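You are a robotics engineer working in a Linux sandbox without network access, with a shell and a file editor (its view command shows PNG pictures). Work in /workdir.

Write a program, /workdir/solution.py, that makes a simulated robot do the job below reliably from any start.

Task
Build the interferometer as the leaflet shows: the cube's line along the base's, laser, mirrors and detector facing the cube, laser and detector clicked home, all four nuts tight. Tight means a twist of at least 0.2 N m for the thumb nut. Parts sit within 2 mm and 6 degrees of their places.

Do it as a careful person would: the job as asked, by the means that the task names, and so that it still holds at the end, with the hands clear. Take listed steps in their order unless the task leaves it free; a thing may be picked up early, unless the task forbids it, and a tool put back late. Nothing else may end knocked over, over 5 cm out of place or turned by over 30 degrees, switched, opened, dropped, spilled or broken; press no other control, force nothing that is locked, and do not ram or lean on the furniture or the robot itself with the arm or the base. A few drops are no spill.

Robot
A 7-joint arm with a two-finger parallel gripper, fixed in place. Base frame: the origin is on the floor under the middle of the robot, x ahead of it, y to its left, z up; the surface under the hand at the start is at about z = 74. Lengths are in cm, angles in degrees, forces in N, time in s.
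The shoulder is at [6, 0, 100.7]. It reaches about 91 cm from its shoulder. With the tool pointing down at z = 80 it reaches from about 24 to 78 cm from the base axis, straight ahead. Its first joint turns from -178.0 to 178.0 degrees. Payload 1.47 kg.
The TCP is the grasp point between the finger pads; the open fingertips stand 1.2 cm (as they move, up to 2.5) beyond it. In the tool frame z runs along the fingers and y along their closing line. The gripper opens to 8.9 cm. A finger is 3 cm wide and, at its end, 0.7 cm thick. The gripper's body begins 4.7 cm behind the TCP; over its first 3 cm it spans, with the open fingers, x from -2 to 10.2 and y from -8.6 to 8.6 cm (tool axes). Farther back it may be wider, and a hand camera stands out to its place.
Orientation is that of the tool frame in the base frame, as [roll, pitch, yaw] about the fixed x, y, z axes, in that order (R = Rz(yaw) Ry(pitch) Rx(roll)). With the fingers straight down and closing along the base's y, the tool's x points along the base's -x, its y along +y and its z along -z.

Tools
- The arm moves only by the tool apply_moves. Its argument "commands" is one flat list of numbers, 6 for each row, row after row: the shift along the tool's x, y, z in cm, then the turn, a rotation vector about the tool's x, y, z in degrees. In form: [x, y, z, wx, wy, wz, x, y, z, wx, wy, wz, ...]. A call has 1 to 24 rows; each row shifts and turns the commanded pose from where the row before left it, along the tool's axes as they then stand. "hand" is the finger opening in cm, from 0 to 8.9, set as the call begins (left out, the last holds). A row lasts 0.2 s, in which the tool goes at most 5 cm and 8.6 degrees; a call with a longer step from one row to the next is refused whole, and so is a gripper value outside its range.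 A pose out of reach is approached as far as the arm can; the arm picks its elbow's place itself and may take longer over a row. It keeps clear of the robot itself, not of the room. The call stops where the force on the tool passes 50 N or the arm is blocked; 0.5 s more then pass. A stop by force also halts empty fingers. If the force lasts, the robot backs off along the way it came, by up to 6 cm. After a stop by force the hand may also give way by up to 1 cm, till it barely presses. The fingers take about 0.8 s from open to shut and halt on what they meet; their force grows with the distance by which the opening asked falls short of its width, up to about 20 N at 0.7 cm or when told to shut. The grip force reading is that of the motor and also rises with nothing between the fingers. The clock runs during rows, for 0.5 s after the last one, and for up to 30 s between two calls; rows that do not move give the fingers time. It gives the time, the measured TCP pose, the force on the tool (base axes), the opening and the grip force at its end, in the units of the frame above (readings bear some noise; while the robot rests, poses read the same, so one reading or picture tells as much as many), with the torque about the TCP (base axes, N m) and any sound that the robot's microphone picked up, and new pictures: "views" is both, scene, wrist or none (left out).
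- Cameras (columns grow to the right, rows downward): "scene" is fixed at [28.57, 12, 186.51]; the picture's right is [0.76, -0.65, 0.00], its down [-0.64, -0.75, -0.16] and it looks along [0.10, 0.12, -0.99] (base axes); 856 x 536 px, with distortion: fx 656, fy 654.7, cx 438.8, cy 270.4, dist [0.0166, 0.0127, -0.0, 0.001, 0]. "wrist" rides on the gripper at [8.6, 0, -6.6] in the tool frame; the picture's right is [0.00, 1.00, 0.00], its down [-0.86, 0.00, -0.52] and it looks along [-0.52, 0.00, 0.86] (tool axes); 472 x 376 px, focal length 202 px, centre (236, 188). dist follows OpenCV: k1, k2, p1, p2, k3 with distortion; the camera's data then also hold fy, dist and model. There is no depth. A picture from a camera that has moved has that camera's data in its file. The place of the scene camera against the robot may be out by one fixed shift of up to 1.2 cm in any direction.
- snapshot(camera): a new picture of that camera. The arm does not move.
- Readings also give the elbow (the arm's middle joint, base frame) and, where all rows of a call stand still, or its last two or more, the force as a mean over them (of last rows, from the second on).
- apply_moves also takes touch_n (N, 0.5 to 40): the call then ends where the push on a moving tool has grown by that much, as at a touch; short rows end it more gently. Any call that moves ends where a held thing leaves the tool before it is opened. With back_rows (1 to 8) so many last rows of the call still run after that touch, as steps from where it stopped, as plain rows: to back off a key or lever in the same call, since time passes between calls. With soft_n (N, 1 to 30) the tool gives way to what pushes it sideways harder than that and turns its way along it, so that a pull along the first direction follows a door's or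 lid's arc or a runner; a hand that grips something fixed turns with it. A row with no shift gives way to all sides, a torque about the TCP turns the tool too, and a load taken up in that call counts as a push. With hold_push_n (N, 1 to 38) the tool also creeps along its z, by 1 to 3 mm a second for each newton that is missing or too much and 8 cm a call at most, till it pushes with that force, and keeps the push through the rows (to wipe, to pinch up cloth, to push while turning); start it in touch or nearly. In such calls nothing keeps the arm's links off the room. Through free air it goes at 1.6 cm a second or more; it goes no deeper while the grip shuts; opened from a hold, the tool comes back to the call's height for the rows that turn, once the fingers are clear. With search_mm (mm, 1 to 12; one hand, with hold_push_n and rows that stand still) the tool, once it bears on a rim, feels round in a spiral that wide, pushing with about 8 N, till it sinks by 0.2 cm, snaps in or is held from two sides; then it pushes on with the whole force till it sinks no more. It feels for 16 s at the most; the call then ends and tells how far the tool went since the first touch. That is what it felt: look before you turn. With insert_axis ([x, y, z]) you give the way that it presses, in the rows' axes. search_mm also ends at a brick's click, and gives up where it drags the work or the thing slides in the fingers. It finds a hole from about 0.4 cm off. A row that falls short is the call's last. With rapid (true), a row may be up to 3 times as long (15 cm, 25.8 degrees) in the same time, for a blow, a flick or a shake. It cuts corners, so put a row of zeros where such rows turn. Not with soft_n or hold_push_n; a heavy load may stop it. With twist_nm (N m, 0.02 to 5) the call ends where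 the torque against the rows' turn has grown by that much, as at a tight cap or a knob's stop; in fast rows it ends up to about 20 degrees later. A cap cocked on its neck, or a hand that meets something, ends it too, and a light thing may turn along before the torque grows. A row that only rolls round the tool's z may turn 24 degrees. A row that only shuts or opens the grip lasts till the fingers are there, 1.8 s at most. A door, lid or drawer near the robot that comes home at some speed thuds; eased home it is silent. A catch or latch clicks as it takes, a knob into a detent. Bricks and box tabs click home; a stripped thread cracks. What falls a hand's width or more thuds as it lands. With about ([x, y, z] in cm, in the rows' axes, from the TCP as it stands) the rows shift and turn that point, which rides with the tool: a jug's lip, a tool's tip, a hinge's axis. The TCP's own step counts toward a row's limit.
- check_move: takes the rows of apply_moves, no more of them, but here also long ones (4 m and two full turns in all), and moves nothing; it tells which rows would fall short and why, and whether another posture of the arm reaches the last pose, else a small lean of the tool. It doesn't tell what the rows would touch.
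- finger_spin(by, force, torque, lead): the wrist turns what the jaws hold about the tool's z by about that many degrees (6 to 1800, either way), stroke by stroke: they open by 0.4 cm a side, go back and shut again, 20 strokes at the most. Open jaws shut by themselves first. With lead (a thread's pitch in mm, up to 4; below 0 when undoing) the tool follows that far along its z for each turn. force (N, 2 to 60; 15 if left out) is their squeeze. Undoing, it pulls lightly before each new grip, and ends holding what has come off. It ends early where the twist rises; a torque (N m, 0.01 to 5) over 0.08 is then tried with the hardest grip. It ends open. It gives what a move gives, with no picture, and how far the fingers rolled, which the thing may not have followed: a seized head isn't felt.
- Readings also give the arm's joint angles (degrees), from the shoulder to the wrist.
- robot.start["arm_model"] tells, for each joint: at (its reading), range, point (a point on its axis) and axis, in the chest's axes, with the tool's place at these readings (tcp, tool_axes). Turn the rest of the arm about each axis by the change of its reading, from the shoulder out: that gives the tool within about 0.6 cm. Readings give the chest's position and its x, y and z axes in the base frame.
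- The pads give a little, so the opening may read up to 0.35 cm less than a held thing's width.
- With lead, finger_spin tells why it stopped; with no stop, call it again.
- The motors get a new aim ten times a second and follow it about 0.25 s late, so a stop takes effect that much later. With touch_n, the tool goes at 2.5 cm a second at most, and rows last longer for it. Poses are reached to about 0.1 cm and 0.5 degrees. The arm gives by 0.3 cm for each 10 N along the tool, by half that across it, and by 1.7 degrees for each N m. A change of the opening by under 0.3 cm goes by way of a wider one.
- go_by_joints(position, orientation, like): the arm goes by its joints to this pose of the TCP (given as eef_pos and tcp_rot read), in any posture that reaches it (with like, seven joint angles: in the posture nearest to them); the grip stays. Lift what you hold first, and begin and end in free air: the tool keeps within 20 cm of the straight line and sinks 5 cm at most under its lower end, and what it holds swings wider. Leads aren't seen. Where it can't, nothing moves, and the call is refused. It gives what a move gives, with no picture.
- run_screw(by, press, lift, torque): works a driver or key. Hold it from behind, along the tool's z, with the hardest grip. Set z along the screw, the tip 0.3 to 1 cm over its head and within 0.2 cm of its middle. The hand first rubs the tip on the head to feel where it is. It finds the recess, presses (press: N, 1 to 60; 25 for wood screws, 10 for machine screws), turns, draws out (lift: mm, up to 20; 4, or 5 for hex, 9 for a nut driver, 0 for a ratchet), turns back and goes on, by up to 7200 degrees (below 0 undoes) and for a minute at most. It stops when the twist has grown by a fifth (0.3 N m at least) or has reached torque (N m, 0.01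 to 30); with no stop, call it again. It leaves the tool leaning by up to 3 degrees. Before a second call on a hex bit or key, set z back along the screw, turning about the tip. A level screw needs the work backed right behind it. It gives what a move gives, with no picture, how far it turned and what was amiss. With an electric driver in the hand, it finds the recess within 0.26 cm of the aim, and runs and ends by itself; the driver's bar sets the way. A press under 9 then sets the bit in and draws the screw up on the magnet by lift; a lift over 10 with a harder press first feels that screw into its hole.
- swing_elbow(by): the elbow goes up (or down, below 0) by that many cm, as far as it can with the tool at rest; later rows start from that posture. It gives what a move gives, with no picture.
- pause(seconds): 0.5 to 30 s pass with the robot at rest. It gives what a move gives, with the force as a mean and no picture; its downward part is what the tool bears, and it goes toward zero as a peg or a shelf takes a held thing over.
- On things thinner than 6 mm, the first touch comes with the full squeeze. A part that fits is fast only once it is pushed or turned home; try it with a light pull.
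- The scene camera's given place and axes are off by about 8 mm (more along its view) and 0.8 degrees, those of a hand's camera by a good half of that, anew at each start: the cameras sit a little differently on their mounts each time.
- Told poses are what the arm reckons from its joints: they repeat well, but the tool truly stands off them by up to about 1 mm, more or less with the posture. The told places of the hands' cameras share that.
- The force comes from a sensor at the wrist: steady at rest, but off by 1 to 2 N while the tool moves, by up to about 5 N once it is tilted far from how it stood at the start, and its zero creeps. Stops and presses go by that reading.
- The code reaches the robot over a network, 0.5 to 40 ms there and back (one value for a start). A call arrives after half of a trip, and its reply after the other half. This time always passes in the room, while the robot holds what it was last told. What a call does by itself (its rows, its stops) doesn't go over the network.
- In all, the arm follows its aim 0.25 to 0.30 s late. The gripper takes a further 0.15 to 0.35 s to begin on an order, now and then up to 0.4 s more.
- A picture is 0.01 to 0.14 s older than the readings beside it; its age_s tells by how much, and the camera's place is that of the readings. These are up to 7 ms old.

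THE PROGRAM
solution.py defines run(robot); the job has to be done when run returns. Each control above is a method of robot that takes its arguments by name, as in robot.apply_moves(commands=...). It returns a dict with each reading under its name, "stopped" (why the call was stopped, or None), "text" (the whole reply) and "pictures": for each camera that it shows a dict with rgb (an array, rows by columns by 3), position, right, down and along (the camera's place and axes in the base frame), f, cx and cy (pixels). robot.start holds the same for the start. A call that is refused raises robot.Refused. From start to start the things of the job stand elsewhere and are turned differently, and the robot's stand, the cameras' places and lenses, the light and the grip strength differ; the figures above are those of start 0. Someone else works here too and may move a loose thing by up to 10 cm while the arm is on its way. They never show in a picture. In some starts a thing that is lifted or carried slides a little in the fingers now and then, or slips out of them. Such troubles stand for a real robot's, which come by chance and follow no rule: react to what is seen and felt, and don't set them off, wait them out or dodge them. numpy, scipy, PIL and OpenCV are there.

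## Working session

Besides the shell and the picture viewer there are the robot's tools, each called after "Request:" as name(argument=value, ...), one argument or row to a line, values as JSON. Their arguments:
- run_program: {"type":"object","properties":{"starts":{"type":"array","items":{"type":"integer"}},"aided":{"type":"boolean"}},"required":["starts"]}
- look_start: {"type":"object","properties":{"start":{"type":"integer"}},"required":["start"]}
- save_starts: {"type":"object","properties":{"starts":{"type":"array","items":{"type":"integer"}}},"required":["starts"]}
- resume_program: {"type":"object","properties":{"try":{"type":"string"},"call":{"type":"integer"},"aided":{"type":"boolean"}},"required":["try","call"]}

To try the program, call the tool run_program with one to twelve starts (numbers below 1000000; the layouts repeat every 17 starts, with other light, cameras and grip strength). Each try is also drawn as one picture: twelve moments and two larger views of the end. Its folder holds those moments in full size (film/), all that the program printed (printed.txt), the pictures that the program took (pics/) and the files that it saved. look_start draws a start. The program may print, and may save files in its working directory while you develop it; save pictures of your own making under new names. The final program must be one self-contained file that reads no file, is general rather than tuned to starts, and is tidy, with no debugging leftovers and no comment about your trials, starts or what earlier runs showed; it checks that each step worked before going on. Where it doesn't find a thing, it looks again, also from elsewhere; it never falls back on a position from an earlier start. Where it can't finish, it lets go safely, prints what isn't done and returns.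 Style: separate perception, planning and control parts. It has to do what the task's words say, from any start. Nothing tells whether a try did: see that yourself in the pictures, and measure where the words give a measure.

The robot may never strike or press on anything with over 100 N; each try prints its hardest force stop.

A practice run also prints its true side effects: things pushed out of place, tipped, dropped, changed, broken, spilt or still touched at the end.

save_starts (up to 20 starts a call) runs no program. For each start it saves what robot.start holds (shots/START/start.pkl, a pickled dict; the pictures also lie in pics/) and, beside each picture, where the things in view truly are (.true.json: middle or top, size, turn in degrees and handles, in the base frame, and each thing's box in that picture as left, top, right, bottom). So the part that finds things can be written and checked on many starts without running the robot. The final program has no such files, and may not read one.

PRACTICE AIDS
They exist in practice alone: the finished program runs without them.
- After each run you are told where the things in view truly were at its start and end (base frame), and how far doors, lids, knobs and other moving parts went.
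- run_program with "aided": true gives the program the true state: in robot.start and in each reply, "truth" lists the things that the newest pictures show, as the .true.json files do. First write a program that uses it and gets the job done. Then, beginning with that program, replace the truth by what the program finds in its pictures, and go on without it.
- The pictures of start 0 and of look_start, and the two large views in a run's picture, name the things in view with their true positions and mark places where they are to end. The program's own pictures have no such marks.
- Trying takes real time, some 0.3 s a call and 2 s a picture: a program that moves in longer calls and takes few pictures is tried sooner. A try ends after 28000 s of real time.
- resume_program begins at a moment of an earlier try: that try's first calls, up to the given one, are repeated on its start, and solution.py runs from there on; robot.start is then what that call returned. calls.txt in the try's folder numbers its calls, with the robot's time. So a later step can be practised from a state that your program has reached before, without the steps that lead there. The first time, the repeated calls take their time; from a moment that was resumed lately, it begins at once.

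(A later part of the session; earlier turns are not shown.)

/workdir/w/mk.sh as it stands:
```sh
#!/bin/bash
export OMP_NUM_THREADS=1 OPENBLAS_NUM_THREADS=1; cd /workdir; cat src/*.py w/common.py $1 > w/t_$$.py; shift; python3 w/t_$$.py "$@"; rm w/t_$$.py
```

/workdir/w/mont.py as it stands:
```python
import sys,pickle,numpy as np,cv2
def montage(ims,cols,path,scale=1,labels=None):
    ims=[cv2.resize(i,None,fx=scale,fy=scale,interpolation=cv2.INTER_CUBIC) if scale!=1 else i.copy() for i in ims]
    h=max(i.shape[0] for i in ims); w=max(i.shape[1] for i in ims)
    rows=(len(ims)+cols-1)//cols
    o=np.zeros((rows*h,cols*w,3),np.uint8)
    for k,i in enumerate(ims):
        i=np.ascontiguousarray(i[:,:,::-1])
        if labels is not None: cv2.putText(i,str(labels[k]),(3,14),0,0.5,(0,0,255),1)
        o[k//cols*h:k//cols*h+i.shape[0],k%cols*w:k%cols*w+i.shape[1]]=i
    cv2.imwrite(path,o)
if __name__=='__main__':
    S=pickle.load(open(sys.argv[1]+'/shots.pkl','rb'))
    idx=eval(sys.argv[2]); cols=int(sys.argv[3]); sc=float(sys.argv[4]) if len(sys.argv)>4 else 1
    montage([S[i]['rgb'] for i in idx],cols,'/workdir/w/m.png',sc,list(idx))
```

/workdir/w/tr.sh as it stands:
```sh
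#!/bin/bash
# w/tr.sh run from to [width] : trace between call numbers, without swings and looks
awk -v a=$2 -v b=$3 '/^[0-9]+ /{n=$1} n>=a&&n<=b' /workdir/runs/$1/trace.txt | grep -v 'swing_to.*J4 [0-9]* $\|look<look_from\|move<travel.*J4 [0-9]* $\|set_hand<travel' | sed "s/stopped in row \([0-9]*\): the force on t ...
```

```bash
cd /workdir; cat runs/024_start233/printed.txt | tail -40; cat w/common.py
```

```text
[92] !drop mirror [-35.  -7.   6.]
[192 s1] carrying was broken off: stopped in row 14: the held thing left the to
[294] !drop detector [ 1. -6.  8.]
[530] !drop filter [-2. -6.  7.]
[639] !drop sleeve [-6. -8.  7.]
[982] !drop nut [14.  7.  7.]
[999 s17] the nut is no longer where it was.
[1117 s19] no way to take hold of the nut.
[1123 s19] no way to take hold of the nut.
[1207 s19] LOST the nut could not be built in
[1208] ==== end done 19 t 3367 real 4270 MB 418
import pickle,time,sys
sys.path.insert(0,'/workdir/w')
from mont import montage
np.set_printoptions(precision=2,suppress=True,linewidth=170)
def load(s):
    d=pickle.load(open(f'/workdir/data/s{s}.pkl','rb')); o=Optics(Pose(*d['corr'])); V={}
    for l in d['log']: V.setdefault(l['tag'],[]).append(View(l['pic'],Pose(*l['tool']),l['width'],o))
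    return V,Pose(*d['base']),o,d
TRUTH=pickle.load(open('/workdir/data/truth.pkl','rb'))
NAMES={'beam splitter cube':CUBE,'aperture slide':APERTURE,'lens slide':LENS,'mirror mount':MIRROR,'wave plate slide':WAVE_PLATE,'filter slide':FILTER,'drying cartridge':CARTRIDGE,'housing wall':WALL,'clear lid':LID,'corner sleeve':SLEEVE,'laser module':LASER,'detector module':DETECTOR,'thumb nut':NUT}
def truth_pose(e):
    k=NAMES[e['name']]; c=np.array(e['centre'],float)-[0,0,0.05]; y=e['yaw'] or 0
    if k is MIRROR: P=level(c,y+180); P.p+=0.2*P.R[:,0]
    elif k is DETECTOR: P=level(c,y+90); P.p-=0.1*P.R[:,0]
    elif k is LID: P=level(c,y); P.p[2]=e['foot_top_z'][0]+0.2
    else: P=level(c,y)
    return k,P
def mosaic(views,b,x0,x1,y0,y1,z,cell):
    x,y=np.meshgrid(np.arange(x0,x1,cell),np.arange(y1,y0,-cell)); g=b(np.dstack([x,y,np.full(x.shape,z)]))
    tot=np.zeros(x.shape+(3,)); w=np.zeros(x.shape)+1e-12
    for v in views:
        k=v.sample((v.hand_depth>99).astype(np.float32),g)*(np.sum((g-v.camera.p)**2,2)/600)**-8
        tot+=k[...,None]*v.sample(v.tone,g); w+=k
    return np.clip(tot/w[...,None],0,255).astype(np.uint8)
KINDS={k.name:k for k in (CUBE,MIRROR,DETECTOR,LASER,CARTRIDGE,LENS,APERTURE,FILTER,WAVE_PLATE,SLEEVE,NUT,WALL,LID,BOARD,TRAY,LEAFLET)}
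def load_world(s):
    V,b,o,d=load(s); o.balance=white_balance(V['base'],b); W=World(b); W.outline,th=pickle.load(open(f'/workdir/data/big{s}.pkl','rb'))
    W.things+=[Thing(KINDS[n],Pose(p,R)) for n,p,R in th]
    return V,W
def draw(im,v,shape,P,col=(0,255,0),sc=1,off=(0,0)):
    e=shape.edges@P.R.T; pts=e[:,0]+P.p; f=np.einsum('nkj,nj->nk',e[:,2:],unit(v.camera.p-pts))
    ok=np.where(shape.smooth,f[:,0]*f[:,1]<0,f.max(1)>0.05)
    for u,w in (v.project(pts[ok])-off+0.5)*sc-0.5:
        if 0<=u<im.shape[1]-1 and 0<=w<im.shape[0]-1: im[int(w+.5),int(u+.5)]=col
def crop(v,p,r,size=160,things=()):
    c=v.project(p); rad=r*v.f/v.camera.local(p)[2]; sc=size/(2*rad); off=c-rad
    M=np.array([[sc,0,(0.5-off[0])*sc-0.5],[0,sc,(0.5-off[1])*sc-0.5]])
    im=np.clip(cv2.warpAffine(v.tone,M,(size,size),flags=cv2.INTER_CUBIC),0,255).astype(np.uint8)
    for sh,P,col in things: draw(im,v,sh,P,col,sc,off)
    return im
def fit_params(make,x0,inst,slack=None,reaches=(3,2,1.5,1.2,1.2),faint=7):
    """make(x)->Shape; inst=[[pose,[(view,depth)]]]. Gauss-Newton on the edge offsets, poses eliminated."""
    x=np.array(x0,float)+0.00137; n=len(x)
    for reach in reaches:
        sh=make(x); D=[]
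        for k in range(n):
            for eps in (1e-4,-1e-4):
                s2=make(x+eps*np.eye(n)[k])
                if len(s2.edges)==len(sh.edges): D.append((s2.edges[:,0]-sh.edges[:,0])/eps); break
        D=np.array(D); from scipy.spatial import cKDTree; tree=cKDTree(sh.edges[:,0]); H=np.eye(n)*4; g=np.zeros(n); res=[]
        for it in inst:
            if slack is not None: it[0]=fit_edges(sh,it[0],it[1],slack,reaches=(reach,),faint=faint)[0]
            P=it[0]; J=[];O=[];Wt=[]
            for v,dep in it[1]:
                pts,ac,of,st=match_edges(v,sh,P,reach,dep)
                if not len(pts): continue
                idx=tree.query(P.local(pts))[1]; c=v.camera; lo=c.local(pts)
                sl=np.c_[ac,-(ac*lo[:,:2]).sum(1)/lo[:,2]]*v.f/lo[:,2:]@c.R.T
                J.append(np.c_[np.einsum('knj,nj->nk',D[:,idx]@P.R.T,sl),sl,np.cross(pts-P.p,sl)]); O.append(of); Wt.append(np.clip((st/faint-0.5)/1.5,0,1)/(1+(of/(0.4*reach))**2))
            if not J: continue
            J=np.vstack(J);O=np.concatenate(O);Wt=np.concatenate(Wt); A=J.T*Wt@J; bb=J.T*Wt@O; res.append(O[Wt>0.2])
            if slack is None: H+=A[:n,:n]; g+=bb[:n]
            else:
                Ci=np.linalg.inv(A[n:,n:]+np.diag(1/np.r_[slack[:3],np.radians(slack[3:])]**2)); H+=A[:n,:n]-A[:n,n:]@Ci@A[n:,:n]; g+=bb[:n]-A[:n,n:]@Ci@bb[n:]
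        x+=np.linalg.solve(H,g)
    r=np.concatenate(res); print('  x',x.round(3).tolist(),'n',len(r),'mad %.2f'%np.median(abs(r))); return x
def hd(views): return [(v,v.hand_depth) for v in views]
def load_close(s):
    L=pickle.load(open(f'/workdir/runs/005_start{s}/shots.pkl','rb')); o=Optics(); G=[]
    for p in L:
        v=View(p,Pose(p['tcp'],p['R']),p['width'],o)
        if not G or G[-1][0]!=p['tag'] or (len(G[-1][1])==4 and p['tag']!='base'): G.append((p['tag'],[]))
        G[-1][1].append(v)
    V,W=load_world(s); b=calibrate(G[0][1],W.base.pose,o); o.balance=white_balance(G[0][1],b); W.move_base(b)
    return G[1:],W
def truth_world(s):
    V,W=load_world(s); views=V['survey']+V['close']+V['base'][:2]
    try: W.things+=[Thing(KINDS[n],Pose(p,R)) for n,p,R in pickle.load(open(f'data/things{s}.pkl','rb'))]
    except FileNotFoundError:
        S=[Sight(v,W) for v in views]; n=len(W.things)
        for e in TRUTH[s]:
            k,P=truth_pose(e)
            if k is WALL: continue
            if e['tilt']>3:
                M=examine(k,P.p,best_sights(S,P.p,3),W); P=min(M,key=lambda m:abs(m.pose.tilt-e['tilt'])//15).pose
                P.p[2]=e['foot_top_z'][0]-0.06+k.rest_height(P.R)
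            W.things.append(Thing(k,P))
        for nm,p,R in pickle.load(open(f'data/small{s}.pkl','rb')):
            if nm=='nut' and all(np.linalg.norm(t.pose.p-p)>1.5 for t in W.things): W.things.append(Thing(NUT,level([p[0],p[1],W.support(p)+0.7])))
        pickle.dump([(t.kind.name,t.pose.p,t.pose.R) for t in W.things[n:]],open(f'data/things{s}.pkl','wb'))
    return W
VERBOSE=[False]
def debug(*a):
    if VERBOSE[0]: print(*a)
# usage: from w/mk.sh scripts: L=load_log(dir) ; v=view_of(entry)
def load_log(d):
    return pickle.load(open(f'/workdir/runs/{d}/log.pkl','rb'))['log']
def world_of(e):
    d=e['state']; K=dict(KINDS,base=BASE); t=lambda x:Thing(K[x[0]],Pose(x[1],x[2]),0 if x[3] else None,x[4]); th=[t(x) for x in d['things']]
    for x in th:
        if x.built_in: x.step=min((n for n,(k,s) in enumerate(STEPS) if k is x.kind),key=lambda n:apart(th[0].pose(STEPS[n][1].p),x.pose.p))
    w=World(th[0].pose); w.things=th; w.base=th[0]; w.leads=[t(x) for x in d['leads']]; w.outline=d['outline']; w.table=d['table']; return w
def view_of(e,st=None):
    d=st or e['state']; o=Optics(Pose(*d['corr']),d['bal']) if d else Optics()
    v=View(dict(e['pic'],rgb=cv2.imdecode(e['png'],1)),Pose(*e['tool']),e['width'],o); v.call=e['call']; v.tag=e['tag']; return v
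def sheet(ims,cols,path='/workdir/w/m.png'):
    h,w=ims[0].shape[:2]; out=np.zeros((-(-len(ims)//cols)*h,cols*w,3),np.uint8)
    for k,im in enumerate(ims): out[k//cols*h:k//cols*h+h,k%cols*w:k%cols*w+w]=im
    cv2.imwrite(path,out[...,::-1])
def label(im,t):
    im=np.ascontiguousarray(im); cv2.putText(im,str(t),(2,11),cv2.FONT_HERSHEY_SIMPLEX,0.4,(255,255,0),1); return im
def kin_of(run):
    d=pickle.load(open(f'/workdir/runs/{run}/log.pkl','rb'))['states'][0]
    return Kinematics({'arm_model':d['arm_model'],'chest position':d['chest']})
```

```bash
cd /workdir; w/tr.sh 024_start242 85 320 200 | head -150
```

```text
   # match mirror [ -6.14 -16.02  -0.4 ] t0 q0.48 e0.68 w4.36 [] False
   # plan mirror True lean 0 t0 w2.6/3.6 m1.71 [ 0.   -0.    1.94]
90 177 look<look<pick {'views': 'wrist'} 1 [45.49,6.19,81.27] e [0,0.03,-0.02] [-0.1,-0.1,-0.2] F [0.11,0,-0.01] [-0.01,0.01,-0.02] w 3.65 J4 143 
   # last look [ 0.01  0.03 -0.  ] 0.1 q0.51 e0.60
91 179 glide<pick<carry_out {'touch_n': 5} 8 [45.5,6.15,77.29] e [0.01,-0.01,0] [-0.2,-0.2,-0.2] F [-0.1,0.1,0.1] [-0.01,-0.01,-0.02] w 3.65 J4 144 
92 181 set_hand<pick<carry_out {'hand': 0.0} 1 [45.51,6.15,77.33] e [0.02,-0.01,0.04] [-0.1,-0.1,-0.2] F [0.02,0.06,0.23] [-0.03,0,-0.02] w 2.59 J4 144 
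   # closed 2.59 2.6 28.4 [0.1,0.1,0.4]
93 182 look<look<pick {'views': 'wrist'} 1 [45.51,6.15,77.33] e [0.02,-0.01,0.04] [-0.1,-0.1,-0.2] F [0.09,0,0.44] [-0.02,0.01,-0.01] w 2.59 J4 144 
   # hand ['[-0.16  0.01  0.15] [ 0.03 -1.24 -0.02] 0.76','[-0.27  0.03  0.28] [ 0.4  -0.64 -0.24] 0.84']
94 184 glide<move<lift {'touch_n': 7} 5 [45.47,6.19,79.79] e [-0.02,0.03,0] [-0.1,-0.1,-0.2] F [0.2,0.1,0.1] [-0.02,0.03,-0.02] w 2.59 J4 143 
96 190 carry_along<along<travel  17 [59.34,-4.36,84.34] e [13.87,-10.55,0.39] [0.8,0.2,-115.1] F [0.0,-0.1,-0.3] [0.01,-0.01,-0.02] w 2.59 J4 111 
   # carried [-8.23  0.44  8.76 -0.26 -4.06  0.31  2.68] [0.03 0.22]
   # !drop mirror [ 4. -2.  7.]
97 192 glide<along<travel {'hand': 4.59} 2 [61.57,-7.4,84.38] e [0.04,0,0.04] [0.0,0,0] F [0.0,-0.1,0] [0.02,0,-0.02] w 4.61 J4 104 
98 194 set_hand<along<travel {'hand': 0.0} 1 [61.56,-7.39,84.39] e [0.03,0.01,0.05] [0.0,0,0] F [0.07,-0.03,0.06] [0.03,0.01,-0.02] w 0.0 J4 104 
   # PRINT Trying again: dropped.
99 194 set_hand<set_aside<recover {'hand': 0.0} 1 [61.56,-7.39,84.39] e [0.03,0.01,0.05] [0.0,0,0] F [0.13,0.03,0.04] [0.03,0.03,-0.02] w 0.0 J4 104 
100 196 glide<note_fall<set_aside  3 [61.6,-7.43,86.98] e [0.04,-0.04,0.03] [-0.1,0,0.1] F [0.3,-0.2,0.2] [0.02,0.05,-0.01] w 0.0 J4 103 
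   # base [ 0.01 -0.01 -0.  ] 0.03 e0.76
   # ==== step 1 mirror t 201 real 1362 MB 471
   # propped cartridge q0.18 e0.25 m424 -> t127 q0.15 e0.22 m355
   # propped sleeve q0.26 e0.19 m500 -> t79 q0.26 e0.22 m512
   # match sleeve [5.3  1.13 0.41] t83 q0.26 e0.19 w1.10 ['cartridge 0.92'] False
   # propped cartridge q0.15 e0.26 m373 -> t124 q0.13 e0.23 m345
   # propped sleeve q0.19 e0.21 m388 -> t90 q0.22 e0.21 m440
   # match sleeve [ 5.18 -1.73  0.61] t90 q0.19 e0.21 w0.83 ['cartridge 0.78'] False
   # propped cartridge q0.12 e0.20 m266 -> t125 q0.12 e0.24 m318
   # propped sleeve q0.14 e0.22 m321 -> t90 q0.16 e0.26 m348
   # match sleeve [ 5.26 -4.42  0.67] t84 q0.14 e0.22 w0.69 ['cartridge 0.54'] False
   # match nut [16.86 -6.82 -0.5 ] t0 q0.98 e0.59 w11.69 ['laser 2.14','cartridge 1.06','cartridge 0.97','wave plate 0.71'] False
   # match sleeve [5.1 1.1 0.8] t90 q0.36 e0.26 w1.75 ['cartridge 1.28','cartridge 1.28'] False
   # match sleeve [0.52 0.43 0.8 ] t90 q0.19 e0.35 w1.25 ['cartridge 0.69'] False
   # match sleeve [-2.53  0.53  0.8 ] t90 q0.12 e0.37 w0.92 [] False
   # match sleeve [ 5.17 -4.53  0.8 ] t90 q0.16 e0.26 w0.82 ['cartridge 0.56','sleeve 0.53'] False
   # match cartridge [-2.3 -2.2  1.1] t90 q0.11 e0.21 w0.78 ['cartridge 0.77','cartridge 0.54'] False
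   # match cartridge [ 4.77 -1.57  1.1 ] t90 q0.15 e0.26 w0.76 [] False
   # match sleeve [9.32 0.17 0.4 ] t90 q0.13 e0.19 w0.54 [] False
   # match sleeve [-5.31 -2.42  0.8 ] t90 q0.09 e0.21 w0.52 [] False
   # match sleeve [ 3.06 -1.95  0.8 ] t90 q0.10 e0.25 w0.50 [] False
   # match sleeve [4.02 3.81 1.3 ] t90 q0.08 e0.24 w0.41 [] False
   # match cartridge [ 0.91 -4.72  1.6 ] t90 q0.04 e0.24 w0.23 [] False
   # match sleeve [9.54 2.91 0.4 ] t90 q0.05 e0.13 w0.19 [] False
   # propped cartridge q0.55 e0.36 m1601 -> t139 q0.58 e0.32 m1634
   # match mirror [-26.08  -1.42  -0.78] t78 q0.70 e0.58 w6.85 ['cartridge 3.13'] False
   # plan mirror False lean 6 t78 w2.6/3.6 m1.28 [2.3 0.  0.5]
126 289 look<look<pick {'views': 'wrist'} 1 [60.55,25.54,81.46] e [0.02,0,0.03] [0,-0.1,0] F [0.23,-0.21,0.03] [0.03,0.04,-0.01] w 3.52 J4 92 
   # last look [ 0.01 -0.01 -0.  ] 0.5 q0.34 e0.60
127 292 glide<pick<carry_out {'touch_n': 5} 8 [60.19,25.92,77.46] e [-0.07,0.04,0] [0,-0.1,0] F [0.2,-0.3,0] [0.04,0.05,-0.01] w 3.52 J4 93 
128 294 set_hand<pick<carry_out {'hand': 0.0} 1 [60.28,25.9,77.46] e [0.02,0.02,0] [0,-0.1,0] F [0.17,-0.21,0.14] [0.01,0,-0.01] w 2.59 J4 93 
   # closed 2.59 2.6 28.0 [0.2,-0.2,0.3]
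129 294 look<look<pick {'views': 'wrist'} 1 [60.28,25.9,77.46] e [0.02,0.02,0] [0,-0.1,0] F [0.3,-0.29,0.21] [0.02,0.04,-0.01] w 2.59 J4 93 
   # hand ['[-0.06  0.    0.23] [ 0.02  4.78 -0.02] 0.81','[-0.02  0.06  0.2 ] [-0.31  5.48  0.57] 0.68']
130 296 glide<move<lift {'touch_n': 7} 5 [60.27,25.88,80.01] e [0.01,0,0.05] [0,-0.1,0] F [0.0,-0.1,-0.3] [0.01,0.02,-0.01] w 2.59 J4 93 
132 303 carry_along<along<travel  22 [63.9,20.17,84.04] e [3.63,-5.71,0.09] [18.2,11.7,-158.6] F [0.1,0,-0.1] [0.0,0.05,0] w 2.59 J4 104 
   # carried [-21.09   2.29  23.54  -0.91 -18.69   2.27  12.34] [0.09 0.26]
135 308 glide<put_down<carry_out {'touch_n': 3} 5 [63.92,20.17,78.49] e [0.02,0.02,0.04] [0.0,-0.1,-0.1] F [-0.1,0,0.2] [0.0,0.02,-0.02] w 2.59 J4 106 
136 311 glide<put_down<carry_out {'touch_n': 3} 21 [63.92,20.17,77.69] e [0.02,0.02,1.34] [0.0,-0.1,-0.1] F [-0.2,-0.1,0.4] [0.02,0,-0.01] w 2.59 J4 106 TOUCH10
   # put down [0.01 0.02 0.34] [-0.2,-0.1,0.4] True
137 313 set_hand<let_go<put_down {'hand': 3.3} 1 [63.92,20.17,77.68] e [0.02,0.02,-0.01] [0.0,-0.1,-0.1] F [-0.01,-0.08,0.16] [0.01,0.04,-0.01] w 3.28 J4 106 
138 314 glide<move<back_off  4 [63.53,20.03,79.62] e [0.01,-0.01,-0.02] [0.0,0,0] F [0.0,0,0.2] [0.01,0.03,-0.02] w 3.28 J4 107 
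139 315 glide<back_off<let_go  1 [63.13,19.88,81.62] e [0.01,-0.03,0.03] [0.0,0,0] F [-0.3,-0.1,0.3] [0.01,-0.01,-0.02] w 3.28 J4 108 
   # ==== step 1 mirror t 315 real 1460 MB 471
   # propped cartridge q0.50 e0.31 m1266 -> t128 q0.45 e0.36 m1298
   # match mirror [-20.56   3.15  -0.77] t80 q0.55 e0.56 w5.47 ['cartridge 2.54'] False
   # plan mirror False lean 30 t80 w2.6/3.6 m-0.17 [1.88 0.   1.6 ]
152 348 look<look<pick {'views': 'wrist'} 1 [61.44,19.94,80.71] e [-0.01,0,0.01] [-0.2,0.1,0.1] F [-0.06,0.03,0.43] [-0.01,0.03,-0.03] w 3.65 J4 125 
   # last look [-0.17  0.03 -0.  ] 2.2 q0.32 e0.52
153 351 glide<pick<carry_out {'touch_n': 5} 8 [63.5,20.38,77.26] e [0.07,0.06,0.01] [0.1,-0.1,0] F [-0.1,0.1,0.6] [-0.02,0.05,-0.02] w 3.65 J4 119 
154 352 set_hand<pick<carry_out {'hand': 0.0} 1 [63.47,20.37,77.24] e [0.04,0.05,-0.01] [0.1,-0.1,0] F [-0.24,0.04,0.57] [-0.02,0.06,-0.02] w 2.59 J4 119 
   # closed 2.59 2.6 27.9 [-0.2,0.1,0.6]
155 354 look<look<pick {'views': 'wrist'} 1 [63.47,20.37,77.24] e [0.04,0.05,-0.01] [0.1,-0.1,0] F [-0.27,0.06,0.58] [-0.02,0.06,-0.02] w 2.59 J4 119 
   # hand ['[-0.01  0.    0.02] [ 0.04 -2.73 -0.03] 0.48','[ 0.49 -0.06 -0.31] [-0.43  3.37 -0.35] 0.45']
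156 356 glide<move<lift {'touch_n': 7} 5 [63.45,20.37,79.67] e [0.02,0.05,-0.08] [0.1,-0.1,0] F [-0.2,0.1,0.3] [-0.03,0.03,-0.03] w 2.59 J4 120 
158 363 carry_along<along<travel  24 [62.88,19.09,83.92] e [-0.57,-1.28,-0.03] [-29.5,23.6,163.7] F [-0.3,-0.2,0.7] [-0.06,0.08,-0.03] w 2.59 J4 126 
   # carried [-53.22  34.98  66.2    7.89 -67.83 -44.98  35.07] [0.06 0.08]
164 377 glide<put_down<carry_out {'touch_n': 3} 5 [62.9,19.14,78.07] e [-0.01,0.01,0.01] [0.1,0.2,0] F [-0.1,0.1,0.7] [-0.09,0.1,-0.03] w 2.59 J4 116 
165 379 glide<put_down<carry_out {'touch_n': 3} 21 [62.97,19.2,77.72] e [0.06,0.07,1.76] [0.1,-0.2,0] F [0.5,1.0,2.8] [-0.27,0.29,-0.07] w 2.59 J4 116 TOUCH6
   # put down [0.05 0.07 0.76] [0.5,1.0,2.8] True
   # PRINT Trying again: something is in the way where the mirror was to be set down.
166 380 set_hand<set_aside<recover {'hand': 0.0} 1 [62.97,19.2,77.73] e [0.06,0.07,0.01] [0.1,-0.1,0] F [0.93,1.65,2.17] [-0.25,0.25,-0.07] w 2.59 J4 116 
167 385 glide<set_aside<recover {'touch_n': 7} 21 [62.93,19.16,83.98] e [-0.04,-0.04,0.02] [0.0,0.3,0.1] F [-0.2,0.2,0.5] [-0.05,0.07,-0.05] w 2.59 J4 118 
168 391 carry_along<along<travel  23 [63.45,20.3,84.04] e [0.48,1.1,0.08] [29.1,-23.1,-163.7] F [0.2,0.3,0.2] [-0.03,0.07,-0.03] w 2.59 J4 122 
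   # carried [ 3.51 -0.07 -2.86  0.68  7.71 -0.81 -6.36] [0.09 0.44]
170 395 glide<put_down<set_aside {'touch_n': 3} 5 [63.44,20.33,78.41] e [0.01,0.01,0.06] [0,0.1,0] F [0.2,0.3,0.6] [-0.04,0.1,-0.03] w 2.59 J4 121 
171 398 glide<put_down<set_aside {'touch_n': 3} 21 [63.48,20.37,77.27] e [0.05,0.05,1.02] [0,0.1,0] F [0.1,0.2,0.8] [-0.02,0.07,-0.02] w 2.59 J4 120 TOUCH14
   # put down [0.04 0.05 0.02] [0.1,0.2,0.8] True
172 400 set_hand<let_go<put_down {'hand': 3.3} 1 [63.48,20.37,77.27] e [0.05,0.05,0] [0,0.1,0] F [-0.06,0.06,0.7] [-0.01,0.05,-0.02] w 3.28 J4 120 
173 402 glide<move<back_off  4 [62.39,20.15,78.98] e [-0.1,-0.03,-0.02] [0.0,0,0] F [-0.1,0.2,0.3] [-0.04,0.04,-0.02] w 3.28 J4 123 
174 402 glide<back_off<let_go  1 [61.44,19.92,80.66] e [-0.06,-0.06,-0.07] [0.0,-0.2,0] F [-0.1,0,0.5] [-0.03,0.04,-0.01] w 3.28 J4 126 
   # match cartridge [-20.94 -19.73  -0.7 ] t90 q1.17 e0.88 w14.26 ['sleeve 6.76'] False
   # match nut [16.84 -6.8  -0.5 ] t0 q1.04 e0.65 w14.07 ['laser 2.09','wave plate 1.65','cartridge 0.39'] False
   # match nut [49.3   7.63 -0.9 ] t0 q0.95 e0.62 w12.98 ['laser 1.38','wave plate 1.03','cartridge 0.68'] False
   # match nut [  2.49 -16.46  -0.9 ] t0 q1.06 e0.63 w12.55 ['laser 2.64','cartridge 1.05','wave plate 0.79'] False
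   # match sleeve [-2.33 12.06  0.  ] t0 q1.00 e0.67 w10.90 ['cartridge 3.68'] False
   # match nut [ 42.39 -14.21  -0.9 ] t0 q0.95 e0.63 w10.43 ['laser 2.13','cartridge 1.23','wave plate 0.94'] False
   # match laser [-48.96  -9.25  -0.5 ] t180 q0.72 e0.57 w9.14 ['nut 5.26','wave plate 3.05','cartridge 1.71','detector 1.23','detector 1.22'] False
   # match mirror [-20.62   3.17  -0.7 ] t90 q0.65 e0.67 w9.07 ['cartridge 4.90','sleeve 2.99','detector 1.11'] False
   # match sleeve [  6.97 -14.     0.  ] t0 q0.95 e0.76 w8.90 ['cartridge 3.59'] False
   # match sleeve [45.27  1.5   0.  ] t0 q0.97 e0.76 w8.89 ['cartridge 2.93'] False
   # match detector [-7.21 12.29 -0.4 ] t180 q0.47 e0.73 w6.15 [] False
   # match aperture [-23.51 -21.83  -0.6 ] t90 q0.72 e0.51 w4.17 ['lens 0.84'] False
   # match sleeve [ 32.56 -10.75   0.4 ] t0 q0.47 e0.76 w4.16 ['cartridge 0.29'] False
   # match lens [-35.76 -21.72  -0.4 ] t180 q0.61 e0.62 w4.09 [] False
   # match filter [-49.32 -16.04  -0.4 ] t180 q0.56 e0.61 w4.04 ['nut 0.64'] False
   # match wave plate [-48.96  -3.09  -0.4 ] t180 q0.47 e0.65 w3.36 ['nut 2.67','detector 1.24'] False
   # match cartridge [4.27 2.52 1.1 ] t90 q0.14 e0.31 w1.15 ['sleeve 0.80'] False
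   # base [ 0.03 -0.04 -0.  ] 0.02 e0.76
   # ==== step 1 mirror t 494 real 1619 MB 511
   # propped cartridge q0.44 e0.33 m1260 -> t123 q0.48 e0.32 m1347
   # match mirror [-20.58   3.18  -0.79] t79 q0.55 e0.54 w5.38 ['cartridge 2.43'] False
   # plan mirror False lean 31 t79 w2.6/3.6 m-0.41 [ 1.96 -0.    1.65]
226 524 look<look<pick {'views': 'wrist'} 1 [61.4,20.06,80.81] e [-0.02,-0.04,0.02] [0.1,0,0] F [-0.22,-0.03,0.48] [0.0,0.03,-0.02] w 3.6 J4 124 
   # last look [-0.18 -0.06 -0.  ] 0.8 q0.39 e0.57
227 527 glide<pick<carry_out {'touch_n': 5} 8 [63.4,20.35,77.35] e [-0.03,-0.05,0.01] [0.1,0,0] F [0.0,0,0.3] [-0.01,0.03,-0.01] w 3.6 J4 118 
228 529 set_hand<pick<carry_out {'hand': 0.0} 1 [63.4,20.35,77.36] e [-0.03,-0.05,0.02] [0.1,0,0] F [-0.28,0.01,0.55] [0.0,-0.02,-0.01] w 2.59 J4 118 
   # closed 2.59 2.6 27.9 [-0.4,0.1,0.5]
229 530 look<look<pick {'views': 'wrist'} 1 [63.4,20.35,77.36] e [-0.03,-0.05,0.02] [0.1,0,0] F [-0.28,0.06,0.73] [0.03,0,0] w 2.59 J4 118 
   # hand ['[0.04 0.   0.06] [ 0.   -0.71  0.  ] 0.68','[ 0.16 -0.02 -0.01] [-0.11  1.34  0.66] 0.59']
230 532 glide<move<lift {'touch_n': 7} 5 [63.42,20.37,79.84] e [-0.01,-0.03,0] [0.1,0,0] F [-0.3,0.1,0.3] [-0.01,0.03,-0.03] w 2.59 J4 119 
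232 539 carry_along<along<travel  24 [62.13,20.46,83.59] e [-1.29,0.09,-0.36] [-18.1,-17.9,173.2] F [-0.3,0.4,0.5] [-0.03,0.07,-0.06] w 2.59 J4 130 
233 540 carry_along<along<travel  4 [62.49,20.36,83.95] e [-0.93,-0.01,0] [24.3,11.9,-158.2] F [-0.4,0,0.6] [0.0,0.08,-0.01] w 2.59 J4 129 
   # carried [  35.81   12.12  -25.62   11.19  150.48  -35.85 -128.1 ] [0.07 0.31]
240 555 glide<put_down<carry_out {'touch_n': 3} 5 [62.36,20.36,78.05] e [-0.06,-0.01,-0.06] [-0.1,0,0.1] F [-0.7,0.2,0.8] [-0.01,0.07,-0.03] w 2.59 J4 116 
241 558 glide<put_down<carry_out {'touch_n': 3} 21 [62.33,20.31,77.1] e [-0.09,-0.06,1.09] [-0.1,0,0.1] F [-0.6,0.3,1.5] [-0.01,0.12,-0.04] w 2.59 J4 116 TOUCH11
   # put down [-0.09 -0.06  0.09] [-0.6,0.3,1.5] True
242 559 set_hand<let_go<put_down {'hand': 3.3} 1 [62.34,20.31,77.1] e [-0.08,-0.06,0] [-0.1,0,0.1] F [-0.41,0.23,1.11] [-0.02,0.11,-0.04] w 3.28 J4 116 
243 561 glide<move<back_off  4 [60.86,20.41,78.45] e [0.02,0.05,0.03] [0.1,0,0] F [-0.3,0.3,1.3] [-0.01,0.13,-0.05] w 3.28 J4 119 
244 562 glide<back_off<let_go  1 [59.31,20.41,79.72] e [-0.02,0,-0.01] [0.0,0,0] F [-0.6,0.2,0.8] [0.0,0.06,-0.01] w 3.28 J4 123 
   # ==== step 1 mirror t 562 real 1671 MB 511
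   # match mirror [-20.28   2.81  -0.4 ] t0 q0.39 e0.59 w3.51 [] False
   # base [-0.02  0.01  0.  ] -0.05 e0.75
   # seated? cube [-0.06  0.05  0.01] t2.8 proud 0.01 q0.04 ['0.78','0.79','0.78','0.48']
   # plan mirror True lean 0 t0 w2.6/3.6 m1.71 [-0.   -0.    1.94]
265 609 look<look<pick {'views': 'wrist'} 1 [64.28,20.25,81.31] e [-0.04,-0.03,0.02] [0.0,-0.2,0] F [0.18,-0.09,0.01] [0.03,0.03,-0.01] w 3.65 J4 89 
   # last look [ 0.02 -0.04 -0.  ] 1.0 q0.78 e0.74
266 612 glide<pick<carry_out {'touch_n': 5} 8 [64.3,20.24,77.28] e [-0.02,-0.04,-0.01] [0.0,-0.2,0] F [0.2,-0.2,0] [0.03,0.04,0] w 3.65 J4 90 
267 613 set_hand<pick<carry_out {'hand': 0.0} 1 [64.29,20.24,77.3] e [-0.03,-0.04,0.01] [0.0,-0.2,0] F [0.05,-0.22,0.16] [0.04,0.04,-0.01] w 2.59 J4 90 
   # closed 2.59 2.6 27.7 [0.2,-0.2,0.3]
268 614 look<look<pick {'views': 'wrist'} 1 [64.29,20.24,77.3] e [-0.03,-0.04,0.01] [0.0,-0.2,0] F [0.11,-0.21,0.28] [0.03,0.01,0] w 2.59 J4 90 
   # hand ['[-0.01  0.01  0.02] [ 0.01 -1.06 -0.  ] 0.64','[-0.09  0.    0.13] [0.25 1.99 0.24] 0.65']
269 616 glide<move<lift {'touch_n': 7} 5 [64.29,20.21,79.78] e [-0.03,-0.07,-0.01] [0.0,-0.2,0] F [0.0,-0.1,-0.4] [0.01,0.01,-0.02] w 2.59 J4 90 
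271 621 carry_along<along<travel  12 [61.47,-7.44,83.98] e [-2.82,-27.65,0.03] [0.2,0.2,87.6] F [0.1,0,-0.5] [-0.01,0.03,-0.02] w 2.59 J4 105 
   # carried [ 19.38   1.79 -21.9   -0.31  12.69   1.03  -8.43] [0.05 0.02]
273 624 glide<move<aim {'touch_n': 8} 1 [61.47,-7.46,82.7] e [-0.02,-0.07,0.01] [-0.2,-0.2,-0.1] F [0.0,-0.1,-0.3] [0.02,0,-0.03] w 2.59 J4 105 
274 625 look<look<check_grip {'views': 'wrist'} 1 [61.48,-7.46,82.71] e [-0.01,-0.07,0.02] [-0.2,-0.2,-0.1] F [0.06,-0.1,-0.34] [0.01,0,-0.02] w 2.59 J4 105 
   # shift 0.06 d0.14 a4.0 e0.78
   # base [-0.03 -0.02  0.  ] -0.01 e0.69
275 627 glide<move<aim {'touch_n': 8} 1 [61.48,-7.46,82.71] e [-0.01,-0.08,0.02] [-0.2,-0.2,-0.1] F [0.1,-0.1,-0.3] [0.0,0.01,-0.02] w 2.59 J4 105 
276 628 glide<move<aim {'touch_n': 8} 4 [61.52,-7.43,82.4] e [0.03,-0.05,2.31] [-0.2,-0.2,-0.1] F [0.1,-0.1,0.7] [0.04,0.04,-0.02] w 2.59 J4 105 TOUCH2
   # PRINT Trying again: a move ended early: TOUCH2
```

```bash
cd /workdir; w/tr.sh 024_start233 975 1125 220 | head -90; cat w/a2.py
```

```text
976 2229 look<look<pick {'views': 'wrist'} 1 [66.38,21.62,80.66] e [-0.03,-0.03,-0.01] [0.0,0,0.1] F [-0.68,0.84,2.06] [-0.15,-0.11,0] w 3.51 J4 81 
   # last look [ 0.02 -0.   -0.  ] 4.9 q1.07 e0.57
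977 2232 glide<pick<carry_out {'touch_n': 5} 8 [66.4,21.62,76.68] e [-0.01,-0.03,0.01] [0.1,0,0.1] F [-0.3,0.6,2.4] [-0.11,-0.04,0] w 3.51 J4 82 
978 2234 set_hand<pick<carry_out {'hand': 0.0} 1 [66.39,21.62,76.68] e [-0.02,-0.03,0.01] [0.1,0,0.1] F [-0.53,0.44,2.44] [-0.1,-0.09,0] w 2.48 J4 82 
   # closed 2.48 2.5 27.7 [-0.6,0.4,2.5]
979 2235 look<look<pick {'views': 'wrist'} 1 [66.39,21.62,76.68] e [-0.02,-0.03,0.01] [0.1,0,0.1] F [-0.49,0.38,2.58] [-0.1,-0.07,0.01] w 2.48 J4 82 
   # hand ['[0.03 0.   0.03] [-0.02 -0.26 -0.  ] 0.50','[ 0.16  0.02 -0.1 ] [-0.28  0.76 -0.59] 0.49']
980 2237 glide<move<lift {'touch_n': 7} 5 [66.4,21.63,79.19] e [-0.01,-0.02,0.02] [0.1,0,0.1] F [-0.6,0.5,1.5] [-0.1,-0.09,-0.01] w 2.48 J4 82 
982 2240 carry_along<along<travel  4 [62.08,27.85,84.16] e [-4.32,6.22,0.23] [-0.1,0.1,22.0] F [-0.1,0.6,1.5] [-0.11,-0.02,0] w 2.48 J4 85 
   # carried [ 1.1   0.01 -1.54  0.08  1.09 -0.21 -0.78] [0.05 0.2 ]
   # !drop nut [14.  7.  7.]
983 2241 glide<along<travel {'hand': 4.48} 2 [59.86,30.29,84.22] e [-0.04,-0.08,0.06] [-0.1,0,0.1] F [-0.4,0.2,2.2] [-0.06,-0.05,0.01] w 4.48 J4 88 
984 2243 set_hand<along<travel {'hand': 0.0} 1 [59.84,30.29,84.17] e [-0.06,-0.08,0.01] [0.0,0,0] F [-0.59,0.61,2.15] [-0.17,-0.09,0] w 0.0 J4 88 
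   # PRINT Trying again: dropped.
985 2244 set_hand<set_aside<recover {'hand': 0.0} 1 [59.84,30.3,84.17] e [-0.06,-0.07,0.01] [0.0,0,0] F [-0.62,0.75,2.22] [-0.14,-0.14,0.01] w 0.0 J4 88 
986 2245 glide<note_fall<set_aside  3 [59.85,30.34,86.88] e [0.01,0.04,-0.05] [0.0,0,0] F [-0.8,0.5,1.8] [-0.1,-0.11,0] w 0.0 J4 86 
   # base [-0.06  0.   -0.  ] -0.00 e0.75
   # ==== step 17 nut t 2250 real 3131 MB 418
   # match nut [12.95  7.28 -0.75] t143 q0.60 e0.48 w3.66 [] False
   # plan nut False lean 30 t143 w2.5/3.5 m-0.64 [-1.64 -1.64 -1.02]
999 2273 look<look<pick {'views': 'wrist'} 1 [63.76,26.69,80.74] e [0.0,-0.03,0.02] [0.0,0,0.1] F [-0.37,0.07,1.49] [-0.09,-0.14,-0.01] w 3.51 J4 54 
   # last look [-0.53  0.33  0.  ] 7.8 q0.89 e0.30
   # PRINT Trying again: the nut is no longer where it was.
   # ==== step 17 nut t 2273 real 3146 MB 418
   # match nut [ 38.87 -21.64  -0.94] t0 q1.04 e0.58 w7.70 [] False
   # plan nut True lean 0 t0 w2.5/3.5 m0.94 [0.   0.   1.84]
1014 2306 look<look<pick {'views': 'wrist'} 1 [59.09,-9.95,80.68] e [-0.02,0,0.01] [0,0,0.1] F [-0.51,0.85,2.1] [-0.15,-0.08,0] w 3.51 J4 111 
   # last look [-0.01 -0.02  0.  ] 2.4 q0.98 e0.69
1015 2308 glide<pick<carry_out {'touch_n': 5} 8 [59.13,-9.93,76.7] e [0.02,0.02,0.03] [0,0,0.1] F [-0.3,0.8,2.5] [-0.14,-0.04,-0.01] w 3.51 J4 112 
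1016 2310 set_hand<pick<carry_out {'hand': 0.0} 1 [59.12,-9.92,76.68] e [0.01,0.03,0.01] [-0.1,0,0.1] F [-0.15,0.88,2.43] [-0.16,0,0] w 2.48 J4 112 
   # closed 2.48 2.5 28.2 [-0.2,0.9,2.4]
1017 2311 look<look<pick {'views': 'wrist'} 1 [59.12,-9.92,76.68] e [0.01,0.03,0.01] [-0.1,0,0.1] F [-0.19,0.92,2.43] [-0.16,0,0.01] w 2.48 J4 112 
   # hand ['[ 0.02 -0.   -0.01] [-0.01 -0.92 -0.  ] 0.55','[ 0.29  0.02 -0.29] [-0.08  3.44  0.29] 0.50']
1018 2313 glide<move<lift {'touch_n': 7} 5 [59.09,-9.93,79.2] e [-0.02,0.02,0.03] [0,0,0.1] F [-0.1,0.8,1.5] [-0.14,-0.03,0] w 2.48 J4 112 
1020 2320 carry_along<along<travel  24 [60.97,27.09,84.06] e [1.88,37.02,2.13] [0,0.1,-166.0] F [-0.5,0.9,1.7] [-0.16,-0.07,0.01] w 2.48 J4 89 
1021 2321 carry_along<along<travel  3 [59.82,30.35,84.29] e [0.73,40.28,2.36] [0,-0.2,179.6] F [-0.8,0.5,1.4] [-0.09,-0.11,0] w 2.48 J4 87 
   # carried [-26.61   5.52  35.5   -0.94 -26.3    3.92  15.51] [0.03 0.25]
1025 2326 glide<move<aim {'touch_n': 8} 1 [59.83,30.34,84.27] e [-0.01,-0.01,0] [-0.1,-0.2,-0.2] F [-0.22,0.7,1.67] [-0.11,-0.04,0] w 2.48 J4 88 
1026 2327 look<look<check_grip {'views': 'wrist'} 1 [59.83,30.34,84.26] e [-0.01,-0.01,-0.01] [-0.1,-0.2,-0.2] F [-0.23,0.73,1.63] [-0.11,-0.04,0] w 2.48 J4 88 
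   # shift 0.00 d0.07 a0.2 e0.52
   # base [-0.05 -0.   -0.  ] 0.00 e0.58
1027 2329 glide<move<aim {'touch_n': 8} 1 [59.83,30.34,84.26] e [0,-0.03,-0.01] [-0.1,-0.2,-0.2] F [-0.2,0.7,1.8] [-0.13,-0.02,0] w 2.48 J4 88 
1028 2330 glide<move<aim {'touch_n': 8} 1 [59.83,30.37,83.77] e [0,0,0] [-0.1,-0.2,-0.2] F [-0.3,0.9,1.8] [-0.15,-0.05,0] w 2.48 J4 88 
1029 2331 look<look<check_grip {'views': 'wrist'} 1 [59.82,30.37,83.77] e [-0.01,0,0] [-0.1,-0.2,-0.2] F [-0.31,0.64,1.67] [-0.1,-0.07,0] w 2.48 J4 88 
   # shift 0.02 d0.17 a3.4 e0.55
   # base [-0.08 -0.02  0.  ] -0.07 e0.56
1030 2332 glide<move<aim {'touch_n': 8} 1 [59.82,30.37,83.76] e [0.01,0,-0.01] [-0.1,-0.2,-0.2] F [-0.4,0.7,1.7] [-0.13,-0.06,0] w 2.48 J4 88 
1031 2335 glide<tighten<insert {'touch_n': 3} 19 [59.8,30.42,82.75] e [-0.01,0.05,0.83] [-0.1,-0.3,-0.2] F [-0.3,0.7,1.5] [-0.13,0.03,0.01] w 2.44 J4 88 TOUCH11
   # nut lowered [-0.01  0.05  0.58]
1032 2401 screw_down<tighten<insert {'by': 1800,'torque': 0.27,'lead': 0.8} 0 [59.85,30.39,82.42] e [0.04,0.02,-0.33] [-1.1,0,-180.0] F [-0.03,0.84,2.41] [-0.14,-0.01,-0.01] w 3.74 J4 89 fingers rolled: 1080.0 | strokes:
   # spun [0.04 0.02 0.25] 0.0 [49.1,39.6,-25.2,88.9,19.4,55.2,168.1]
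1033 2464 screw_down<tighten<insert {'by': 1800,'torque': 0.27,'lead': 0.8} 0 [59.75,30.38,82.13] e [-0.1,-0.01,-0.29] [0.5,0.5,0.2] F [-0.46,1.2,2.37] [-0.2,-0.07,0] w 3.74 J4 89 fingers rolled: 900.0 | strokes: 6
   # spun [-0.06  0.01 -0.04] 0.0 [48.6,39.8,-24.3,88.8,18.2,55.2,169.1]
1034 2464 set_hand<tighten<insert {'hand': 3.7} 1 [59.75,30.38,82.13] e [0.0,0,0] [0.0,0,0] F [-0.48,1.16,2.4] [-0.18,-0.09,0] w 3.74 J4 89 
1035 2468 glide<move<roll_back  12 [59.79,30.43,82.13] e [0.04,0.05,0] [0.3,-0.1,-0.2] F [-0.6,1.3,2.6] [-0.22,-0.09,0.01] w 3.74 J4 89 
1036 2471 glide<move<roll_back  13 [59.82,30.36,82.19] e [0.01,-0.01,0.02] [0.3,0.2,-0.2] F [-0.4,1.0,2.3] [-0.17,-0.07,0] w 3.74 J4 89 
1037 2497 screw_down<tighten<insert {'by': 1800,'torque': 0.27,'lead': 0.8} 0 [59.77,30.39,82.08] e [-0.04,0.02,-0.09] [0,0.3,-23.7] F [-0.29,0.6,2.01] [-0.15,-0.03,0] w 3.74 J4 89 fingers rolled: 206.0 | strokes: 4 | st
   # spun [-0.04  0.02 -0.09] 0.27 [18.2,38.1,14.3,89.2,-10.8,53.8,-17.7]
1038 2498 set_hand<let_go<carry_out {'hand': 3.2} 1 [59.77,30.39,82.08] e [0.0,0,0] [0.0,0,0] F [-0.25,0.86,2.02] [-0.16,-0.02,0] w 3.26 J4 89 
1039 2500 glide<move<back_off  4 [59.74,30.39,84.12] e [-0.02,0.01,0.04] [0.0,0,0] F [-0.6,0.5,2.1] [-0.1,-0.08,0] w 3.26 J4 88 
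1040 2501 glide<back_off<let_go  1 [59.75,30.36,86.19] e [0,-0.02,0.11] [0.0,0.1,0] F [-0.6,0.6,2.5] [-0.12,-0.1,0] w 3.26 J4 87 
   # base [-0.02  0.    0.  ] -0.00 e0.69
   # seated? nut [ 0.04 -0.03  0.03] t0.5 proud 0.03 q0.86 ['0.67','0.67','0.68','0.24']
   # ==== step 18 nut t 2510 real 3371 MB 418
   # match nut [52.66 -4.61 -0.97] t0 q1.05 e0.63 w8.05 [] False
   # plan nut False lean 12 t0 w2.5/3.5 m0.36 [-0.5  -0.13  2.1 ]
1056 2538 look<look<pick {'views': 'wrist'} 1 [79.52,-7.9,80.83] e [-0.02,0,-0.01] [-0.1,-0.2,0] F [-0.69,0.65,2.42] [-0.13,-0.03,-0.03] w 3.55 J4 60 
   # last look [-0.02  0.04  0.  ] 4.7 q1.04 e0.66
1057 2540 glide<pick<carry_out {'touch_n': 5} 8 [80.32,-7.78,76.93] e [-0.04,-0.02,0] [-0.1,-0.2,0] F [-0.3,0.7,2.8] [-0.14,0.04,-0.04] w 3.55 J4 55 
1058 2542 set_hand<pick<carry_out {'hand': 0.0} 1 [80.31,-7.76,76.93] e [-0.05,0,0] [-0.1,-0.2,0] F [-0.21,0.78,2.94] [-0.13,0.06,-0.03] w 2.44 J4 56 
   # closed 2.44 2.5 27.5 [-0.1,1.0,2.9]
1059 2543 look<look<pick {'views': 'wrist'} 1 [80.31,-7.77,76.93] e [-0.05,-0.01,0] [-0.1,-0.2,0] F [-0.23,1.07,3.06] [-0.12,0.04,-0.03] w 2.44 J4 56 
   # hand ['[ 0.04  0.01 -0.02] [-0.   -0.36  0.  ] 0.60','[ 0.37  0.02 -0.37] [-0.06  3.19  0.51] 0.58']
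1060 2545 glide<move<lift {'touch_n': 7} 5 [80.34,-7.72,79.41] e [-0.02,0.04,-0.02] [0,-0.2,0] F [-0.5,0.8,1.9] [-0.15,-0.01,-0.05] w 2.44 J4 56 
1062 2553 carry_along<along<travel  24 [55.98,41.11,85.44] e [-24.36,48.83,-0.49] [-22.6,6.3,-161.2] F [-0.5,0.2,1.8] [-0.03,-0.08,0.01] w 2.41 J4 68 
1063 2557 carry_along<along<travel  12 [34.92,51.85,85.91] e [-45.42,59.57,-0.02] [25.0,0.2,117.3] F [-0.7,0.8,1.3] [-0.07,-0.13,0.03] w 2.41 J4 75 
   # carried [-28.99   8.68  45.18  -1.11 -30.78   6.05  16.67] [0.04 0.14]
1066 2563 glide<put_down<carry_out {'touch_n': 3} 5 [34.97,51.91,78.0] e [0.08,0.04,-0.03] [-0.1,-0.1,0] F [-0.5,0.9,1.9] [-0.08,-0.11,0.03] w 2.41 J4 79 
1067 2566 glide<put_down<carry_out {'touch_n': 3} 21 [34.94,51.91,77.26] e [0.05,0.04,1.33] [-0.1,-0.1,0] F [-0.4,1.1,2.6] [-0.1,-0.1,0.04] w 2.41 J4 80 TOUCH11
   # put down [0.05 0.04 0.34] [-0.4,1.1,2.6] True
1068 2567 set_hand<let_go<put_down {'hand': 3.2} 1 [34.94,51.9,77.26] e [0.05,0.03,0] [-0.1,-0.1,0] F [-0.37,0.93,2.35] [-0.09,-0.1,0.04] w 3.26 J4 80 
1069 2569 glide<move<back_off  4 [35.06,52.3,79.21] e [-0.02,0.01,-0.01] [0.0,0,0] F [-0.6,0.6,2.0] [-0.06,-0.12,0.03] w 3.26 J4 78 
1070 2570 glide<back_off<let_go  1 [35.21,52.58,81.12] e [-0.01,-0.11,-0.05] [0.1,-0.1,0] F [-0.9,0.9,2.1] [-0.09,-0.15,0.04] w 3.26 J4 76 
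   # ==== step 18 nut t 2570 real 3411 MB 418
   # match nut [-21.74   4.41  -0.93] t0 q1.03 e0.61 w7.80 [] False
   # plan nut True lean 0 t0 w2.5/3.5 m0.94 [ 0.   -0.    1.84]
1084 2597 look<look<pick {'views': 'wrist'} 1 [34.76,51.41,80.71] e [0.04,0.02,0.04] [0.1,0,0.1] F [-0.28,0.83,2.16] [-0.14,-0.03,0] w 3.51 J4 98 
   # last look [-0.02  0.01  0.  ] 2.0 q1.03 e0.63
1085 2600 glide<pick<carry_out {'touch_n': 5} 8 [34.75,51.41,76.66] e [0.03,0.02,-0.01] [0.1,0,0.1] F [-0.5,0.9,2.1] [-0.16,-0.08,0] w 3.51 J4 99 
1086 2601 set_hand<pick<carry_out {'hand': 0.0} 1 [34.75,51.41,76.67] e [0.03,0.02,0] [0.1,0,0.1] F [-0.42,0.77,2.36] [-0.12,-0.1,0.01] w 2.44 J4 99 
# crops of a true point in the first views after a call
ims=[]
for spec in sys.argv[1:]:
    run,c0,x,y,z=spec.split(','); L=load_log(run); pt=np.array([x,y,z],float); n=0
    for e in L:
        if e['call']>=int(c0) and n<7:
            v=view_of(e)
            if np.linalg.norm(v.camera.p-pt)<27 and Sight(v,world_of(e),world_of(e).things).shows(pt)>0.6: ims.append(label(crop(v,pt,3.5,200),f'{run[-3:]} {v.call}')); n+=1
    ims+=[np.zeros((200,200,3),np.uint8)]*(7-n)
sheet(ims,7)
```

```bash
cd /workdir; cat w/mk.sh; w/mk.sh w/a2.py 024_start242,100,61.3,-7.2,77.7 024_start242,242,61.3,-7.2,77.7 024_start233,986,59.0,31.5,75.3 024_start233,1100,59.0,31.5,75.3; w/tr.sh 024_start233 1100 1210 220 | grep '#' | head -70
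```

```text
#!/bin/bash
export OMP_NUM_THREADS=1 OPENBLAS_NUM_THREADS=1; cd /workdir; cat src/*.py w/common.py $1 > w/t_$$.py; shift; python3 w/t_$$.py "$@"; rm w/t_$$.py
   # spun [ 0.03 -0.01  0.12] 0.0 [76.3,23.1,-53.8,124.3,28.0,45.2,175.4]
   # spun [-0.07  0.01 -0.06] 0.27 [44.8,15.0,-20.7,125.4,9.2,41.3,21.3]
   # base [-0.01 -0.01  0.  ] -0.19 e0.69
   # seated? nut [-0.04 -0.01  0.05] t1.3 proud 0.05 q0.87 ['0.64','0.64','0.64','0.22']
   # ==== step 19 nut t 2797 real 3646 MB 418
   # match nut [13.09  7.21 -0.59] t52 q0.85 e0.66 w5.28 [] False
   # PRINT Trying again: no way to take hold of the nut.
   # ==== step 19 nut t 2812 real 3687 MB 418
   # match nut [13.12  7.2  -0.54] t52 q0.85 e0.64 w5.28 [] False
   # PRINT Trying again: no way to take hold of the nut.
   # ==== step 19 nut t 2853 real 3731 MB 418
   # match nut [13.1   7.21 -0.56] t51 q0.82 e0.60 w4.95 [] False
   # PRINT Trying again: no way to take hold of the nut.
   # ==== step 19 nut t 2893 real 3776 MB 418
   # match nut [13.11  7.2  -0.6 ] t51 q0.82 e0.64 w5.06 [] False
   # PRINT Trying again: no way to take hold of the nut.
   # ==== step 19 nut t 2931 real 3816 MB 418
   # match nut [13.1   7.19 -0.61] t51 q0.84 e0.65 w5.28 [] False
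   # PRINT Trying again: no way to take hold of the nut.
   # ==== step 19 nut t 2966 real 3855 MB 418
   # match nut [13.1   7.21 -0.59] t52 q0.85 e0.63 w5.22 [] False
   # PRINT Trying again: no way to take hold of the nut.
   # ==== step 19 nut t 3000 real 3893 MB 418
   # match nut [13.11  7.23 -0.59] t51 q0.84 e0.62 w5.10 [] False
   # PRINT Trying again: no way to take hold of the nut.
   # ==== step 19 nut t 3035 real 3932 MB 418
   # match nut [13.09  7.2  -0.61] t51 q0.82 e0.64 w5.09 [] False
   # PRINT Trying again: no way to take hold of the nut.
   # ==== step 19 nut t 3071 real 3970 MB 418
   # match nut [13.11  7.2  -0.58] t51 q0.84 e0.62 w5.13 [] False
   # PRINT Trying again: no way to take hold of the nut.
   # ==== step 19 nut t 3106 real 4008 MB 418
   # match nut [13.1   7.21 -0.57] t51 q0.82 e0.60 w4.91 [] False
   # PRINT Trying again: no way to take hold of the nut.
   # ==== step 19 nut t 3143 real 4050 MB 418
   # match nut [13.11  7.21 -0.57] t51 q0.85 e0.68 w5.50 [] False
   # PRINT Trying again: no way to take hold of the nut.
   # ==== step 19 nut t 3182 real 4088 MB 418
   # match nut [13.11  7.2  -0.57] t51 q0.81 e0.66 w5.15 [] False
   # PRINT Trying again: no way to take hold of the nut.
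   # ==== step 19 nut t 3214 real 4124 MB 418
   # match nut [13.1   7.2  -0.57] t51 q0.82 e0.65 w5.15 [] False
   # PRINT Trying again: no way to take hold of the nut.
   # ==== step 19 nut t 3247 real 4158 MB 418
   # match nut [13.11  7.2  -0.57] t51 q0.81 e0.64 w5.05 [] False
   # PRINT Trying again: no way to take hold of the nut.
   # ==== step 19 nut t 3279 real 4193 MB 418
   # match nut [13.1   7.2  -0.58] t51 q0.83 e0.64 w5.19 [] False
   # PRINT Trying again: no way to take hold of the nut.
   # ==== step 19 nut t 3311 real 4230 MB 418
   # match nut [13.1   7.19 -0.59] t51 q0.85 e0.64 w5.26 [] False
   # PRINT Trying again: no way to take hold of the nut.
   # PRINT LOST the nut could not be built in
   # ==== end done 19 t 3367 real 4270 MB 418
```

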